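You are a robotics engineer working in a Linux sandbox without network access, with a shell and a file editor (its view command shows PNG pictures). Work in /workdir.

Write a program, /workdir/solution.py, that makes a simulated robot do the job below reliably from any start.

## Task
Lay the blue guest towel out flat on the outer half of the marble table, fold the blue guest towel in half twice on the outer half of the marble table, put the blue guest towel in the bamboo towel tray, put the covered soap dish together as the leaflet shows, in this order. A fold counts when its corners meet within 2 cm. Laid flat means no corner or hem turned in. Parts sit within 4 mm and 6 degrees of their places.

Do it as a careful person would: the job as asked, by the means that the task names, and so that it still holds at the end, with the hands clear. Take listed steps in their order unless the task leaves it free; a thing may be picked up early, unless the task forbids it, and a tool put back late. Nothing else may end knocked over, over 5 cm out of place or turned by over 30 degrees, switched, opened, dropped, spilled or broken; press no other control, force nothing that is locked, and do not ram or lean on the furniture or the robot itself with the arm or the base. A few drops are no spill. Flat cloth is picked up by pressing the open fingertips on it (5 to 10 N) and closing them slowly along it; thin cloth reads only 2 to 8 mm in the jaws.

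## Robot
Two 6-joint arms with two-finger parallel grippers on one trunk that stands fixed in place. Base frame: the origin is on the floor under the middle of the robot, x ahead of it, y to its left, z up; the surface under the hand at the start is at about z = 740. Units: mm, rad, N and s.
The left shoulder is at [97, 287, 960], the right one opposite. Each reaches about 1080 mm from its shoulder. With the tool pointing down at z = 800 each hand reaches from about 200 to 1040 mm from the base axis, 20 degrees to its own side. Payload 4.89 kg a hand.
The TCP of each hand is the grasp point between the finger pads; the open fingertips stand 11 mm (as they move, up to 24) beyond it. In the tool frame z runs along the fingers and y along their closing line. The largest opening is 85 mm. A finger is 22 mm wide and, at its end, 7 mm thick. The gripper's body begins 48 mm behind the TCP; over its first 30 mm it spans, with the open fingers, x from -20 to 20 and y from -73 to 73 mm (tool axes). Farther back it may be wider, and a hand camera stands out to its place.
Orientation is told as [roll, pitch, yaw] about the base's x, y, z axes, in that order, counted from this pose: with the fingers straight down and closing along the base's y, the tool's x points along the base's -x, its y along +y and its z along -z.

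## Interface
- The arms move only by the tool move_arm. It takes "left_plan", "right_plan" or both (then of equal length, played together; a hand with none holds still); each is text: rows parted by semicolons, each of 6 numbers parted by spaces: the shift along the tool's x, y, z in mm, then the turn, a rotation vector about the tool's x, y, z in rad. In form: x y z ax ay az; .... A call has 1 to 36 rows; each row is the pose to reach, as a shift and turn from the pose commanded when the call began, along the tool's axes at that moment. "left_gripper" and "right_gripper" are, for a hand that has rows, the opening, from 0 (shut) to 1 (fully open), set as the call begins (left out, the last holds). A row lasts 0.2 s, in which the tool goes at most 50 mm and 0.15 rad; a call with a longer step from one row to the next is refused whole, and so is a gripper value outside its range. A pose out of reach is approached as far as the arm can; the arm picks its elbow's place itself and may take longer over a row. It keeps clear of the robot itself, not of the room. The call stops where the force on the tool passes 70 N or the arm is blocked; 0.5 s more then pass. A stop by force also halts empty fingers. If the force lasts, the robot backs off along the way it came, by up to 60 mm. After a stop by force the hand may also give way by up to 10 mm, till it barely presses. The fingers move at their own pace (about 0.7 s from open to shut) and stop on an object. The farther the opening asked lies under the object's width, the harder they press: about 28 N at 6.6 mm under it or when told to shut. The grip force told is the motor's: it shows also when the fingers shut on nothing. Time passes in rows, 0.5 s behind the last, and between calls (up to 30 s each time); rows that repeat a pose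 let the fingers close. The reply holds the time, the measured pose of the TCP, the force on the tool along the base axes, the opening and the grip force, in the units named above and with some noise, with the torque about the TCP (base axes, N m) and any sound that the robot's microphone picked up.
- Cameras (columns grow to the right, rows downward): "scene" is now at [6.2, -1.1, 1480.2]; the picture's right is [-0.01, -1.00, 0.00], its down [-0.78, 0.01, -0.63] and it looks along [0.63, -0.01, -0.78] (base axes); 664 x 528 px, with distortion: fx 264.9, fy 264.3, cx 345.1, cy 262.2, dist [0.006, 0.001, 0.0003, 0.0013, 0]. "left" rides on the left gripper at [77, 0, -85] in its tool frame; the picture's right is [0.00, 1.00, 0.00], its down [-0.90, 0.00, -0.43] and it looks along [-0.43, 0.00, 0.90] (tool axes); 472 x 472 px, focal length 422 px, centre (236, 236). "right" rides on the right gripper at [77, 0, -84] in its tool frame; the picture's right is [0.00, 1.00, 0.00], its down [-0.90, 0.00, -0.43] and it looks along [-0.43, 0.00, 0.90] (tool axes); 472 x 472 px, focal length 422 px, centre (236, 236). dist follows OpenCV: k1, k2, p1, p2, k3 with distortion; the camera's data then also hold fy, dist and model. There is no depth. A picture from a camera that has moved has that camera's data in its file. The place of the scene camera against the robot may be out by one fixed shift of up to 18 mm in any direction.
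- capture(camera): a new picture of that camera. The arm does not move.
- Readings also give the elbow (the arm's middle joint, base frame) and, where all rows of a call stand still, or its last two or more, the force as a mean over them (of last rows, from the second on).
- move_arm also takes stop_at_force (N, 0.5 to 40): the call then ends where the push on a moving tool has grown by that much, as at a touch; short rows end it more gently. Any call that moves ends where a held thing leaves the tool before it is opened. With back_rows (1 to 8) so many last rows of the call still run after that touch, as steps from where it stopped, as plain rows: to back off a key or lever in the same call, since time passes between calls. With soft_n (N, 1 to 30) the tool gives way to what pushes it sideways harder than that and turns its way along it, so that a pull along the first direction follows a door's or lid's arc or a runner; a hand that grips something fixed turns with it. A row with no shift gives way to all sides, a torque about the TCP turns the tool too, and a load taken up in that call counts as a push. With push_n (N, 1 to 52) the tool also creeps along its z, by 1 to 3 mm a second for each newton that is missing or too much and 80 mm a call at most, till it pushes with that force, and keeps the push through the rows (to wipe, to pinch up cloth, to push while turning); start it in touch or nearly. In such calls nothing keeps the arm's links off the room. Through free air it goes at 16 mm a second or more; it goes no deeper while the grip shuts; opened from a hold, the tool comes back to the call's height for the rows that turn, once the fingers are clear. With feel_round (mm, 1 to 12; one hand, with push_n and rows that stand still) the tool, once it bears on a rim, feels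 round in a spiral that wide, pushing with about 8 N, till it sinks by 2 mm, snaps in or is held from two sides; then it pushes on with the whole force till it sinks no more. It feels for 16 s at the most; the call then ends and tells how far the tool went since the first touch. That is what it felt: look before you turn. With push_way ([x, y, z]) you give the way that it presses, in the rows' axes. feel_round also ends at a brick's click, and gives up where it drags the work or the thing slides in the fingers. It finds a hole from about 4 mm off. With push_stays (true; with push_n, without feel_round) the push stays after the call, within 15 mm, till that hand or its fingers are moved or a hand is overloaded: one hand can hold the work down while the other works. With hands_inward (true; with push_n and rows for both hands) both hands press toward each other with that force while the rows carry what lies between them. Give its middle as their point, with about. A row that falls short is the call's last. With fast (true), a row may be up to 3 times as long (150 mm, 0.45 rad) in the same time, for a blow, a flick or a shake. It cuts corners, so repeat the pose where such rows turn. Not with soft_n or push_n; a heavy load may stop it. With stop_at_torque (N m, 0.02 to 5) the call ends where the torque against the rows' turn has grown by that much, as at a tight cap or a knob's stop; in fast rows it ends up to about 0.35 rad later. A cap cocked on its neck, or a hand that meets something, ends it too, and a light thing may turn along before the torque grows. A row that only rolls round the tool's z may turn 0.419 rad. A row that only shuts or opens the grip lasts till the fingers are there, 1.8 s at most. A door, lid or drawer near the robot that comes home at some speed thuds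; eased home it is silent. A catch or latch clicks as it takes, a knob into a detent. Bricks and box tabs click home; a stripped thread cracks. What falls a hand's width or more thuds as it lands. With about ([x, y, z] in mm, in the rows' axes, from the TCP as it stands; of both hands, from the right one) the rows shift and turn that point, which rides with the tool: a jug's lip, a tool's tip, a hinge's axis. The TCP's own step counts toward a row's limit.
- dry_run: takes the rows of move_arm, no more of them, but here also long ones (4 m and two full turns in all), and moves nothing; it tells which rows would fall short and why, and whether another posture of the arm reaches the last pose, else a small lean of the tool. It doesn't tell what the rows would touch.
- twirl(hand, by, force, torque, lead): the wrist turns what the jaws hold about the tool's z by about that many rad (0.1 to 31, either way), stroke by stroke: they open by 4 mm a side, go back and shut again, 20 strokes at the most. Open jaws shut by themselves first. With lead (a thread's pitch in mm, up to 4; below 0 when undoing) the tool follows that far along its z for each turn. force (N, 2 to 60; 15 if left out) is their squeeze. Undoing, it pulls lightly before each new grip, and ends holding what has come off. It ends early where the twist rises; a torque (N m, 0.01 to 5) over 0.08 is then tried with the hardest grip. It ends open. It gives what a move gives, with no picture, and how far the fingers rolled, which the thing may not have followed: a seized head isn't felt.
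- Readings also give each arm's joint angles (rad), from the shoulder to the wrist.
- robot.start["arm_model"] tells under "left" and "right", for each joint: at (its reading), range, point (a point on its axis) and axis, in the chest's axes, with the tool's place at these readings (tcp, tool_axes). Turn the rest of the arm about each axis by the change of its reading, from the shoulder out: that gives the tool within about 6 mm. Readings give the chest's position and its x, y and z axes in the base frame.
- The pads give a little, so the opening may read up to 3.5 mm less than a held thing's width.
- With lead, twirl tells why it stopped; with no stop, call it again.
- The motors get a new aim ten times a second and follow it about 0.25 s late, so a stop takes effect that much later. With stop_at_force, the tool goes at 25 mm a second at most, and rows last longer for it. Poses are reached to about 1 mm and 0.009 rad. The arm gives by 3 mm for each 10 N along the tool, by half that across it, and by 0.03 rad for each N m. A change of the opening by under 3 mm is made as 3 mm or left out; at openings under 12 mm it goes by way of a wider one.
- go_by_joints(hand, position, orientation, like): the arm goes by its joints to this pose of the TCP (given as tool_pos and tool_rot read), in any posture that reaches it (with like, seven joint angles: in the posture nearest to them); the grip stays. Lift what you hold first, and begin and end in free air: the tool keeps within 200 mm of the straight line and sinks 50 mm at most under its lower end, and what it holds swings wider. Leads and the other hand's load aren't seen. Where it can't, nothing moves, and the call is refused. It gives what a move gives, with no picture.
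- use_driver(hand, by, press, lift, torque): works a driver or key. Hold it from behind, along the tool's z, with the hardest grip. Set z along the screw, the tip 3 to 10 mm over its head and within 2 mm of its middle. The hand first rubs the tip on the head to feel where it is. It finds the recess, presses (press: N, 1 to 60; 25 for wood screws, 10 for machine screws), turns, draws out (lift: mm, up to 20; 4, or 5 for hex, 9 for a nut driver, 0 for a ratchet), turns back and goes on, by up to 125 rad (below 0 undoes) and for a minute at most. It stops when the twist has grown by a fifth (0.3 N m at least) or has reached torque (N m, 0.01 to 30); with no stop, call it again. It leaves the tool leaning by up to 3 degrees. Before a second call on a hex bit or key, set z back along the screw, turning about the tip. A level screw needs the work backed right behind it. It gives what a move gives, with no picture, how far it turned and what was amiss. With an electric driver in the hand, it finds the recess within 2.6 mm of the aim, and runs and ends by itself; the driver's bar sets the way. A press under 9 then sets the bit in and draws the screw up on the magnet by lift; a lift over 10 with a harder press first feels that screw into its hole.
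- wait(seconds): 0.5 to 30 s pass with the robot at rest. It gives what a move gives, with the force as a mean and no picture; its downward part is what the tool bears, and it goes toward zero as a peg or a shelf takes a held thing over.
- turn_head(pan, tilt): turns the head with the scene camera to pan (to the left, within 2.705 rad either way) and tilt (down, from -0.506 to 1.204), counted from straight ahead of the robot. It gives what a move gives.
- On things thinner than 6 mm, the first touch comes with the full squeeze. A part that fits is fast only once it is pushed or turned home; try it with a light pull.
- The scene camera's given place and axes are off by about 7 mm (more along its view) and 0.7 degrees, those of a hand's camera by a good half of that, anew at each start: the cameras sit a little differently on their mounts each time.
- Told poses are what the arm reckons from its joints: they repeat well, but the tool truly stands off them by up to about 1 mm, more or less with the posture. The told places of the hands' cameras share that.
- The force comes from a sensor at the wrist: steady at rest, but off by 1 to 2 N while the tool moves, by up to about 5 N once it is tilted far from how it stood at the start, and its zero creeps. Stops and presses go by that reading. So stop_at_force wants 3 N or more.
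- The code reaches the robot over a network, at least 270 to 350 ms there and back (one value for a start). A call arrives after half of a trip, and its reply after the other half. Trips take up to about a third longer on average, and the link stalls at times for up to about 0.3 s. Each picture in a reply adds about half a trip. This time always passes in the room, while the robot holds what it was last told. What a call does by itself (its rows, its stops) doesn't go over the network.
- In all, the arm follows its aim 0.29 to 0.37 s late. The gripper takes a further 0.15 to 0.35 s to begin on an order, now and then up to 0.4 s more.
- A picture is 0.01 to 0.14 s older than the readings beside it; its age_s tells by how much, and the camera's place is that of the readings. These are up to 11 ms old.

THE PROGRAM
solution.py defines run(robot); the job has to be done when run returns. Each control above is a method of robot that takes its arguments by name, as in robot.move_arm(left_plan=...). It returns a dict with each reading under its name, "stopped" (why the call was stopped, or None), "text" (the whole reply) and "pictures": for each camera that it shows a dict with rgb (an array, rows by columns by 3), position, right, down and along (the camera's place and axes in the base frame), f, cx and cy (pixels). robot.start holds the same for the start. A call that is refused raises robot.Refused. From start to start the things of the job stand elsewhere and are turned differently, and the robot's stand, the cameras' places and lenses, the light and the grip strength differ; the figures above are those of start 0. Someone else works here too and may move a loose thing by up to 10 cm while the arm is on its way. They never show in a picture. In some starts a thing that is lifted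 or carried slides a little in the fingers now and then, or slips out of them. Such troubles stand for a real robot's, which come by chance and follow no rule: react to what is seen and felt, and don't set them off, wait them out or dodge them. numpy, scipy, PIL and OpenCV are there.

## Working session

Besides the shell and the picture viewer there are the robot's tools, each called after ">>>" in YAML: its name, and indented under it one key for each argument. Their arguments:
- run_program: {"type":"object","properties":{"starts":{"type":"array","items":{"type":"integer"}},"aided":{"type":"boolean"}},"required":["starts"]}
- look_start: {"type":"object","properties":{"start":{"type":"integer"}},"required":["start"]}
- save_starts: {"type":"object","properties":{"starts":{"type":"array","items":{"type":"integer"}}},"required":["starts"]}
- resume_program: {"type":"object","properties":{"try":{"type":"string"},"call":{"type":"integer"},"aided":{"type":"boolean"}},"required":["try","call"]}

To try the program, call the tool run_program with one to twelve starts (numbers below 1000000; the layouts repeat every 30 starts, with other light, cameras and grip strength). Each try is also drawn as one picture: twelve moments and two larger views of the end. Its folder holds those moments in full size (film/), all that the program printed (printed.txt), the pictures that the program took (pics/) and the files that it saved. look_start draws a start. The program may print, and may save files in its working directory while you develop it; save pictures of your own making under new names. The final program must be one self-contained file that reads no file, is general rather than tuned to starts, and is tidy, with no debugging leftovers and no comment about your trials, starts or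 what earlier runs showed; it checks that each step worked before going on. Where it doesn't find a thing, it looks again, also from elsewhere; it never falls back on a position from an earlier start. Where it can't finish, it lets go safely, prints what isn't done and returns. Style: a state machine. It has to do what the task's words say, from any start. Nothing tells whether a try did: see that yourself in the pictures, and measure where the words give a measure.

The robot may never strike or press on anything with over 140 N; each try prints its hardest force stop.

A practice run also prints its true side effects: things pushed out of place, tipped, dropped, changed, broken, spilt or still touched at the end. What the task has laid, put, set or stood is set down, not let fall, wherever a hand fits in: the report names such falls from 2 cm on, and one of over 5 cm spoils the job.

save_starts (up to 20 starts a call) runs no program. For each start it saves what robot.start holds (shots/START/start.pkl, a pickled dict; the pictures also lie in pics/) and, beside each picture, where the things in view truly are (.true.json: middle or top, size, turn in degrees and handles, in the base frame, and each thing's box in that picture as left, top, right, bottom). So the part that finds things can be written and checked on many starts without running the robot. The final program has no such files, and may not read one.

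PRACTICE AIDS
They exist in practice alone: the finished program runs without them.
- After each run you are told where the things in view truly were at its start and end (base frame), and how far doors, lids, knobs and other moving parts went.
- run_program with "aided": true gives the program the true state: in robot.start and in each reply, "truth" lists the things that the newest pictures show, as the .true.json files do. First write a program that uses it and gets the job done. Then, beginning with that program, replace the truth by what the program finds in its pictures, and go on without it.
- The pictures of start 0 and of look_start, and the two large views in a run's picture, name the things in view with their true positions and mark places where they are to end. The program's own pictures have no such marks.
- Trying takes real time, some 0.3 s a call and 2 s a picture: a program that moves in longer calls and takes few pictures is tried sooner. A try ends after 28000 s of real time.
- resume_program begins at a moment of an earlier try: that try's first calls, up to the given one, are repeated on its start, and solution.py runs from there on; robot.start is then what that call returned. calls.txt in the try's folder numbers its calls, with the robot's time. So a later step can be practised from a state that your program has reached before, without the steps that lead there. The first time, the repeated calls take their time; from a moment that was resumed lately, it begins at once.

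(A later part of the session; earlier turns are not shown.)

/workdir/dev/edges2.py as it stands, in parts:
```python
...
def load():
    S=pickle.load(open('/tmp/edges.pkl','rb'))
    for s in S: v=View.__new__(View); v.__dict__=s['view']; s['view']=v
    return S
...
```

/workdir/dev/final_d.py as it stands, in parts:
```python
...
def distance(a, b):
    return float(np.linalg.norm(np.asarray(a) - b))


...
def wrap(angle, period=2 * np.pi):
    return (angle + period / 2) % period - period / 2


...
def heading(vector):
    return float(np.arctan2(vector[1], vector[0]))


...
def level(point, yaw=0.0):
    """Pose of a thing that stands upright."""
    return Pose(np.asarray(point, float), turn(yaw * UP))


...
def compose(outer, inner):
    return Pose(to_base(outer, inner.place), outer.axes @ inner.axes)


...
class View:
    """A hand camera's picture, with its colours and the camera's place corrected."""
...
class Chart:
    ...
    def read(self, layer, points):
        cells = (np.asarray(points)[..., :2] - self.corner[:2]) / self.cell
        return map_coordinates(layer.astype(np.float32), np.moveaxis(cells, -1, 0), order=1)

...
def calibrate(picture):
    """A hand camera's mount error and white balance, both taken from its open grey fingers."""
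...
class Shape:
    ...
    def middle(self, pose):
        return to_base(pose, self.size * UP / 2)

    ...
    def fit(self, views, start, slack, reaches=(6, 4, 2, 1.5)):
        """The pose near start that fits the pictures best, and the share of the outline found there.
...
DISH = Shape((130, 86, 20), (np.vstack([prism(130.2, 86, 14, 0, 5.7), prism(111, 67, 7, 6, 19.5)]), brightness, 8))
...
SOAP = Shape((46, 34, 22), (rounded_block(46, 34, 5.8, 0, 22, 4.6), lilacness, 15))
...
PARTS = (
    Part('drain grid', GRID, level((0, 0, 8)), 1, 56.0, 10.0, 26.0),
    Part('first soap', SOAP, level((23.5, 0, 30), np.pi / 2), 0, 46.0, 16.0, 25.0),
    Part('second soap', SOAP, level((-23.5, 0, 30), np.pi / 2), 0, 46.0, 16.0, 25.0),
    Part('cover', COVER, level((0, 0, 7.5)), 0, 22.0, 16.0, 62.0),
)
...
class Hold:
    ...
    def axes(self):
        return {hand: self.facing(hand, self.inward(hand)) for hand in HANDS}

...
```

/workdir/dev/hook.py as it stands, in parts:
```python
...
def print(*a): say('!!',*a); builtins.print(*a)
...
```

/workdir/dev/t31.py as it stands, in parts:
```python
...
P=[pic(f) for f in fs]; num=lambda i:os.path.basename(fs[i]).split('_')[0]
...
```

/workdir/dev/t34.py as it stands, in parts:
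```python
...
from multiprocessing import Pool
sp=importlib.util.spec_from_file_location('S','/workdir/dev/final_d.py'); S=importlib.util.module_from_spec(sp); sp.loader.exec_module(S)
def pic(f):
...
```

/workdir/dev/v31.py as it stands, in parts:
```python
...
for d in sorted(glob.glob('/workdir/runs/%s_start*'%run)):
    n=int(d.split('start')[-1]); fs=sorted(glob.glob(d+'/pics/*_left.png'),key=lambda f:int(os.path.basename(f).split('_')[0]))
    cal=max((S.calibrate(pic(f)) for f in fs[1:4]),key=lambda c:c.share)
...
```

View /tmp/w.png

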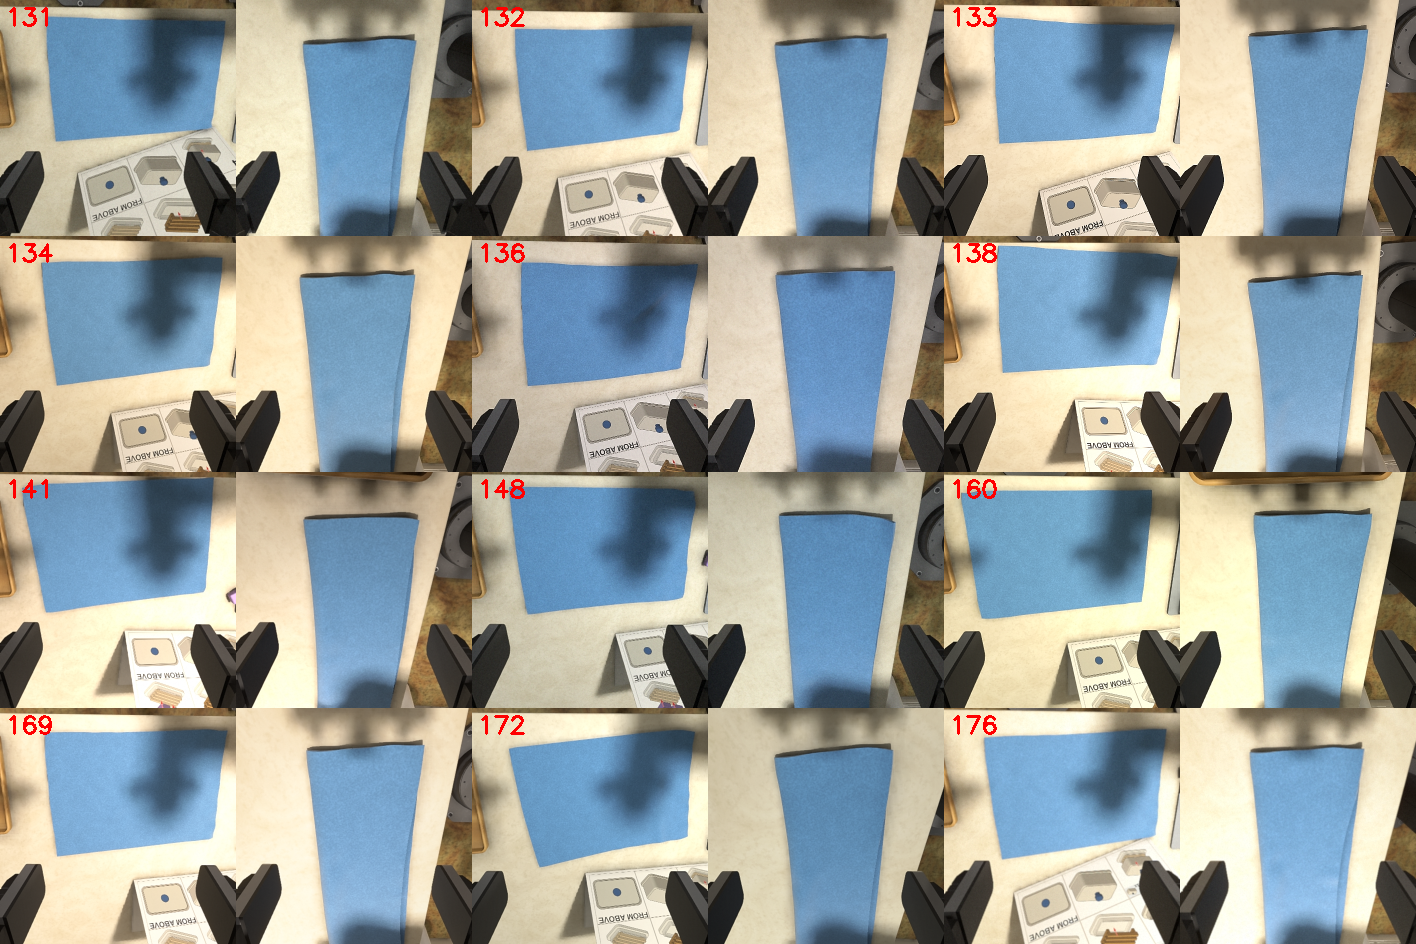

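View /tmp/v.png

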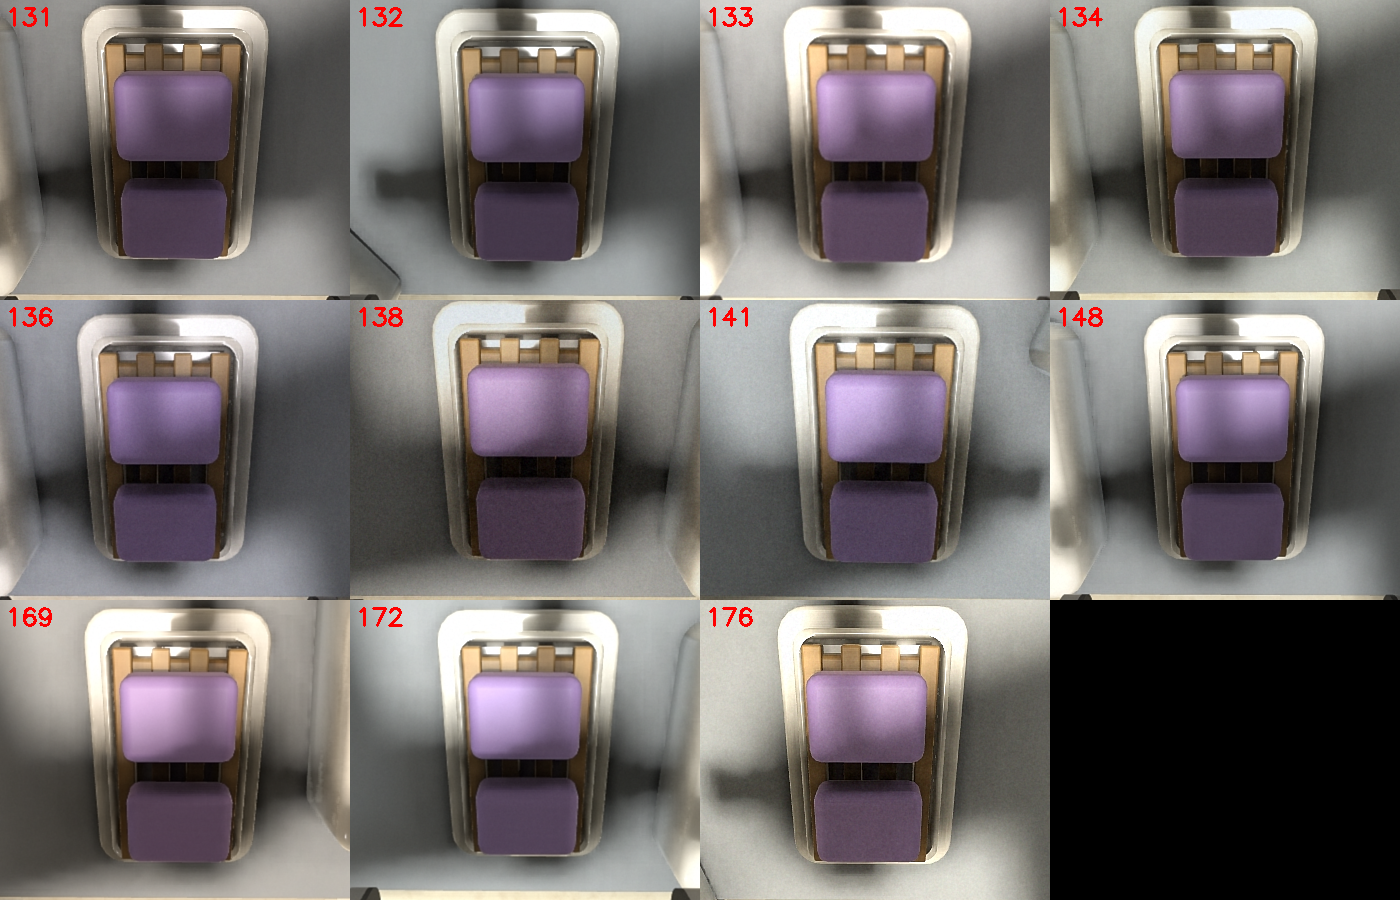

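```bash
cd /workdir && python3 - <<'E'
import sys, glob, json, numpy as np, cv2, importlib.util, os
sp=importlib.util.spec_from_file_location('S','/workdir/dev/final_d.py'); S=importlib.util.module_from_spec(sp); sp.loader.exec_module(S)
np.set_printoptions(precision=1,suppress=True)
def pic(f):
    d=json.load(open(f[:-4]+'.json')); d['rgb']=cv2.imread(f)[...,::-1]; return d
d='/workdir/runs/037_start160'
fs=sorted(glob.glob(d+'/pics/*_left.png'),key=lambda f:int(os.path.basename(f).split('_')[0]))
cal=max((S.calibrate(pic(f)) for f in fs[1:4]),key=lambda c:c.share)
dish=S.level(np.array([520,405,748.]),np.pi/2); T=[]
for f in fs[-12:]:
    v=S.View(pic(f),cal)
    fits=[S.SOAP.fit([v],S.compose(dish,p.seat),(10,10,2,.04,.04,.2)) for p in S.PARTS[1:3]]
    print(os.path.basename(f),round(S.distance(v.camera.place,S.DISH.middle(dish))),[(round(q,2),S.SOAP.middle(p)-S.SOAP.middle(S.compose(dish,P.seat)),round(float(np.degrees(S.wrap(S.heading(p.axes[:,0]),np.pi))),1)) for (p,q),P in zip(fits,S.PARTS[1:3])])
    im=cv2.resize(cv2.imread(f),(330,330),interpolation=cv2.INTER_AREA); cv2.putText(im,os.path.basename(f)[:3],(5,25),0,0.8,(0,0,255),2); T.append(im)
cv2.imwrite('/tmp/v.png',np.vstack([np.hstack(T[i:i+4]) for i in range(0,12,4)]))
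E
python3 dev/t31.py 037_start172 dev/final_d.py | head -40; grep -n wait runs/037_start172/calls.txt
```

```text
205_left.png 294 [(0.0, array([0., 0., 0.]), 0.0), (0.0, array([0., 0., 0.]), 0.0)]
208_left.png 293 [(0.0, array([0., 0., 0.]), 0.0), (0.0, array([0., 0., 0.]), 0.0)]
213_left.png 149 [(0.02, array([-1.7,  9.9,  0.3]), 4.5), (0.0, array([0., 0., 0.]), 0.0)]
220_left.png 203 [(0.96, array([ 0.9, -1.8,  0.8]), 0.7), (0.0, array([0., 0., 0.]), 0.0)]
222_left.png 246 [(0.99, array([ 0.4, -1.3,  1.1]), 0.8), (0.0, array([0., 0., 0.]), 0.0)]
224_left.png 243 [(1.0, array([ 0.1, -1.9,  1. ]), 1.0), (0.0, array([0., 0., 0.]), 0.0)]
230_left.png 149 [(1.0, array([ 0.9, -1.7, -0.2]), 0.8), (0.07, array([  4.1, -32.3,   0.1]), 36.9)]
236_left.png 203 [(0.99, array([ 0.7, -1.7,  0.9]), 1.1), (0.88, array([1. , 0.6, 1.7]), -0.1)]
238_left.png 251 [(0.0, array([0., 0., 0.]), 0.0), (0.0, array([0., 0., 0.]), 0.0)]
240_left.png 238 [(0.0, array([0., 0., 0.]), 0.0), (0.0, array([0., 0., 0.]), 0.0)]
246_left.png 230 [(0.0, array([0., 0., 0.]), 0.0), (0.0, array([2.1, 0. , 0. ]), 0.8)]
252_left.png 258 [(0.0, array([0., 0., 0.]), 0.0), (0.0, array([ 0.,  0., -0.]), 0.0)]
front 395 limit 276
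023  tips [604. 281.]0.30X [457.  51.]0.34 [702.  42.]0.42 [552.  25.]0.44 [711. 129.]0.45
      [702.  42.] [457.  51.] len 245 head -2 hem False relyaw [32, -83]
      [711. 129.] [457.  51.] len 265 head 17 hem False relyaw [142, -83]
      [711. 129.] [552.  25.] len 190 head 33 hem False relyaw [142, -70]
      chosen [696.  56.] [469.  63.]
047  tips [ 705. -231.]0.27 [650. 260.]0.29X [443.  76.]0.33 [501. -73.]0.34 [704. 196.]0.42
      [704. 196.] [ 705. -231.] len 427 head 90 hem True relyaw [-63, 55]
      [501. -73.] [ 705. -231.] len 258 head 142 hem False relyaw [126, -124]
      [704. 196.] [443.  76.] len 287 head 25 hem False relyaw [-63, 46]
      chosen [687. 188.] [460.  75.]
070  tips [693. 281.]0.30X [422. 212.]0.34 [ 529. -150.]0.36 [ 711. -160.]0.38 [786. -16.]0.39
      [ 711. -160.] [ 529. -150.] len 182 head -3 hem False relyaw [54, -50]
      [786. -16.] [ 529. -150.] len 290 head 27 hem False relyaw [115, -50]
      [422. 212.] [ 529. -150.] len 377 head 107 hem False relyaw [71, -50]
      chosen [ 706. -141.] [ 539. -137.]
095  tips [ 523. -157.]0.25 [494. 164.]0.31 [762. 154.]0.41 [ 630. -132.]0.43
      [494. 164.] [ 523. -157.] len 322 head 95 hem False relyaw [82, 114]
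      [762. 154.] [ 523. -157.] len 392 head 52 hem False relyaw [-60, -65]
      [762. 154.] [494. 164.] len 268 head -2 hem False relyaw [-60, 25]
      chosen [750. 151.] [ 538. -150.]
115  tips [ 687. -239.]0.26 [657. 251.]0.28 [470. -62.]0.30 [488.  65.]0.31
      [470. -62.] [ 687. -239.] len 281 head 141 hem True relyaw [127, -166]
      [657. 251.] [488.  65.] len 251 head 48 hem False relyaw [-10, 57]
      [488.  65.] [ 687. -239.] len 364 head 123 hem False relyaw [117, 13]
      chosen [653. 235.] [504.  68.]
136 flat tips [715. 235.]0.30 [ 759. -188.]0.30 [ 469. -224.]0.31 [440. 214.]0.32
63:63 124.2 s wait
```

```bash
cd /workdir && cmp solution.py dev/final_d.py && sed -n 1,32p solution.py; grep -n -i -E "truth|open\(|pickle|imwrite|debug|trial|start [0-9]|earlier run|todo|note\(" solution.py; grep -n "print(" solution.py; awk 'length>120' solution.py | wc -l; python3 -m pyflakes solution.py 2>&1 | head; python3 - <<'E'
import ast,re
s=open('/workdir/solution.py').read(); t=ast.parse(s)
names=[n.name for n in ast.walk(t) if isinstance(n,(ast.FunctionDef,ast.ClassDef))]+[x.id for n in t.body if isinstance(n,ast.Assign) for x in ast.walk(n.targets[0]) if isinstance(x,ast.Name)]
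print('unused:',[n for n in set(names) if len(re.findall(r'\b%s\b'%n,s))<2])
E
```

```text
"""Lay out, fold and stow the guest towel, then put the covered soap dish together.

The job runs as a state machine (class Job). Every state looks first, acts, and
leaves it to a fresh look to decide what comes next. All seeing is done with the
two hand cameras, whose mounts are calibrated on the outline of the open fingers.
Lengths are in mm, angles in rad, forces in N, places in the base frame.
"""
from collections import namedtuple

import cv2
import numpy as np
from scipy.ndimage import map_coordinates
from scipy.spatial.transform import Rotation

HANDS = ('left', 'right')
AHEAD, LEFT, UP = np.eye(3)
TABLE_Z = 740.0

Pose = namedtuple('Pose', 'place axes')


class Trouble(Exception):
    """The job cannot be carried on."""


# ---------------------------------------------------------------- geometry

def unit(vector):
    vector = np.asarray(vector, float)
    return vector / max(np.linalg.norm(vector), 1e-9)


308:    def misses(trial):
309:        return np.concatenate([((draw(trial) - edges) * normals).sum(1) for draw, edges, normals, _ in terms])
353:    trials = draw(EXACT_MOUNT, points[::3] - shifts[:, None])
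354:    within, without = (view.sample(brightness, trials + side * 2 * normals[::3]) for side in (-1, 1))
411:                    terms.append((lambda trial, view=view, points=points: view.project(to_base(trial, points)),
498:    trials = [Pose(start.place, turn(yaw * UP) @ start.axes) for yaw in np.radians(np.arange(0, 180, 10))]
499:    return best_fit(shape.fit(views, trial, LYING, (7, 4, 2)) for trial in trials)
503:    trials = [Pose(middle - axes @ (shape.size * UP / 2), axes) for axes in Rotation.random(90, 0).as_matrix()]
504:    pose, share = best_fit(shape.fit(views, trial, (15, 15, 15, 0.4, 0.4, 0.4), (14, 8, 4, 2)) for trial in trials)
717:        """For each of some trial slabs, its pixels numbered by the face that they show."""
739:        """The slabs after moving one at a time to the best of many trial places, and their cost."""
742:                trials = np.tile(slabs, (400, 1, 1))
743:                trials[1:, index] += scatter.normal(0, (step, step, 0.8, 0.06, 0.06), (399, 5))
745:                costs = self.misfit(np.maximum(self.faces(index, trials[:, index]), rest)) + self.oddness(trials)
746:                slabs = trials[costs.argmin()]
1146:                    print('Interrupted:', stop)
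1149:            print('Giving up:', trouble)
1152:            print('Not done:', step)
1929:            print('Could not tidy up:', stop)
0
python3.13: No module named pyflakes
unused: []
```

>>> run_program:
  starts: [143,144,145]

```text
start 143: the program ran to its end; ended at 500 s after 256 calls; force stops 0; side effects: none; picture: runs/038_start143/film.png
truly, at the start (base frame, mm): blue guest towel middle [726.0, 19.0, 762.0], its own corners [[806.0, -70.0, 743.0], [706.0, -13.0, 742.0], [620.0, -37.0, 775.0], [781.0, 179.0, 747.0]], 30% lying open; outer half of the marble table top [713.0, 50.0, 740.0], turned 90.0 degrees; tray top [635.0, -295.0, 746.0], turned -91.0 degrees; bamboo drain grid middle [568.0, 488.0, 755.0], turned -126.0 degrees; lavender guest soap middle [562.0, 382.0, 759.0], turned -107.0 degrees; lavender guest soap middle [628.0, 355.0, 759.0], turned -93.0 degrees; china soap dish cover middle [833.0, 405.0, 787.0], turned -90.0 degrees; china soap dish middle [720.0, 405.0, 758.0], turned -90.0 degrees; soap board middle [708.0, 405.0, 744.0], turned -90.0 degrees; bamboo towel tray middle [635.0, -295.0, 754.0], turned -91.0 degrees
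truly, at the end (base frame, mm): blue guest towel middle [644.0, -301.0, 759.0], its own corners [[572.0, -413.0, 753.0], [572.0, -397.0, 749.0], [575.0, -395.0, 773.0], [574.0, -413.0, 759.0]], 26% lying open; outer half of the marble table top [713.0, 50.0, 740.0], turned 90.0 degrees; tray top [635.0, -294.0, 746.0], turned -91.0 degrees; china soap dish cover middle [720.0, 405.0, 795.0], turned -90.0 degrees; china soap dish middle [720.0, 405.0, 758.0], turned -90.0 degrees; soap board middle [708.0, 405.0, 744.0], turned -90.0 degrees; bamboo towel tray middle [635.0, -294.0, 754.0], turned -91.0 degrees

start 144: the program ran to its end; ended at 355 s after 193 calls; force stops 0; side effects: none; picture: runs/038_start144/film.png
truly, at the start (base frame, mm): blue guest towel middle [494.0, 95.0, 762.0], its own corners [[600.0, 31.0, 743.0], [488.0, 53.0, 743.0], [404.0, 0.0, 776.0], [489.0, 255.0, 747.0]], 29% lying open; outer half of the marble table top [513.0, 100.0, 740.0], turned 90.0 degrees; tray top [442.0, -218.0, 746.0], turned -89.0 degrees; bamboo drain grid middle [410.0, 485.0, 759.0], turned 176.0 degrees; lavender guest soap middle [350.0, 396.0, 759.0], turned -119.0 degrees; lavender guest soap middle [437.0, 395.0, 759.0], turned 74.0 degrees; china soap dish cover middle [665.0, 528.0, 786.0], turned -162.0 degrees; china soap dish middle [520.0, 455.0, 758.0], turned -90.0 degrees; soap board middle [508.0, 455.0, 744.0], turned -90.0 degrees; bamboo towel tray middle [442.0, -218.0, 754.0], turned -89.0 degrees; soap dish leaflet middle [814.0, 216.0, 873.0], turned -89.0 degrees
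truly, at the end (base frame, mm): blue guest towel middle [453.0, -221.0, 760.0], its own corners [[400.0, -342.0, 753.0], [397.0, -327.0, 749.0], [394.0, -329.0, 766.0], [395.0, -340.0, 757.0]], 26% lying open; outer half of the marble table top [513.0, 100.0, 740.0], turned 90.0 degrees; tray top [444.0, -219.0, 746.0], turned -89.0 degrees; china soap dish cover middle [520.0, 456.0, 795.0], turned -90.0 degrees; china soap dish middle [520.0, 455.0, 758.0], turned -90.0 degrees; soap board middle [508.0, 455.0, 744.0], turned -90.0 degrees; bamboo towel tray middle [444.0, -219.0, 754.0], turned -89.0 degrees; soap dish leaflet middle [814.0, 216.0, 873.0], turned -89.0 degrees

start 145: the program ran to its end; ended at 358 s after 190 calls; force stops 0; side effects: none; picture: runs/038_start145/film.png
truly, at the start (base frame, mm): blue guest towel middle [716.0, 62.0, 761.0], its own corners [[812.0, -18.0, 743.0], [706.0, 21.0, 743.0], [590.0, -9.0, 773.0], [727.0, 218.0, 747.0]], 31% lying open; outer half of the marble table top [713.0, 0.0, 740.0], turned 90.0 degrees; tray top [646.0, -409.0, 746.0], turned -89.0 degrees; bamboo drain grid middle [584.0, 451.0, 755.0], turned -144.0 degrees; lavender guest soap middle [840.0, 317.0, 759.0], turned 96.0 degrees; lavender guest soap middle [582.0, 293.0, 759.0], turned -152.0 degrees; china soap dish cover middle [863.0, 438.0, 785.0], turned 17.0 degrees; china soap dish middle [720.0, 355.0, 758.0], turned -90.0 degrees; soap board middle [708.0, 355.0, 744.0], turned -90.0 degrees; bamboo towel tray middle [646.0, -409.0, 754.0], turned -89.0 degrees
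truly, at the end (base frame, mm): blue guest towel middle [660.0, -420.0, 759.0], its own corners [[589.0, -526.0, 755.0], [586.0, -509.0, 749.0], [589.0, -523.0, 767.0], [587.0, -529.0, 760.0]], 27% lying open; outer half of the marble table top [713.0, 0.0, 740.0], turned 90.0 degrees; tray top [647.0, -409.0, 746.0], turned -89.0 degrees; china soap dish cover middle [721.0, 355.0, 795.0], turned 90.0 degrees; china soap dish middle [720.0, 355.0, 758.0], turned -90.0 degrees; soap board middle [708.0, 355.0, 744.0], turned -90.0 degrees; bamboo towel tray middle [647.0, -409.0, 754.0], turned -89.0 degrees; soap dish leaflet middle [1003.0, 61.0, 873.0], turned -89.0 degrees
```

```bash
cd /workdir && cmp solution.py dev/final_d.py && python3 - <<'E'
import numpy as np, itertools
C={143:[[572,-413],[572,-397],[575,-395],[574,-413]],144:[[400,-342],[397,-327],[394,-329],[395,-340]],145:[[589,-526],[586,-509],[589,-523],[587,-529]]}
for k,c in C.items():
    c=np.array(c,float); print(k,round(max(np.linalg.norm(a-b) for a,b in itertools.combinations(c,2)),2))
E
python3 dev/v31.py 038 && python3 - <<'E'
import cv2,numpy as np
a,b=cv2.imread('/tmp/w.png'),cv2.imread('/tmp/v.png')
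w=max(a.shape[1],b.shape[1]); p=lambda x:np.pad(x,((0,0),(0,w-x.shape[1]),(0,0)))
cv2.imwrite('/tmp/x.png',np.vstack([p(a),p(b)]))
E
```

```text
143 18.25
144 15.3
145 20.02
143 [(array([-0.9,  0.3,  1.3]), 0.4), (array([-0.8,  2.3,  1.9]), 0.2)]
144 [(array([0.5, 0.9, 0.7]), 0.3), (array([0.5, 2.6, 1.6]), 0.3)]
145 [(array([1. , 1.6, 0.3]), -0.0), (array([ 1. ,  0.8, -0.4]), -0.1)]
```

View /tmp/x.png

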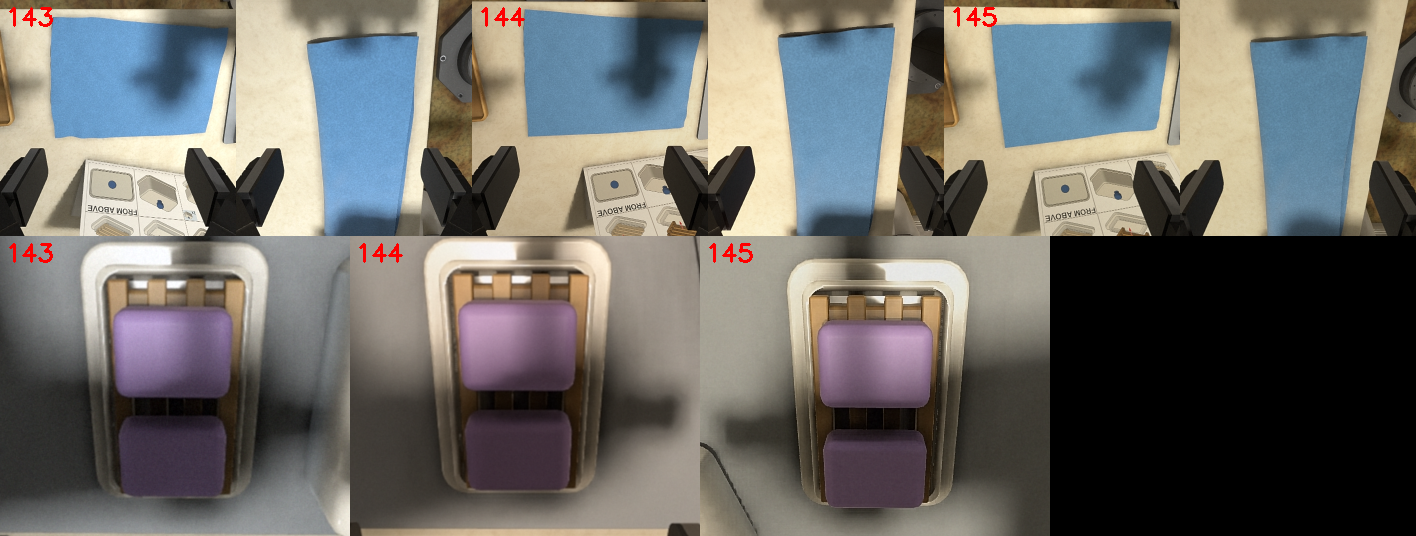

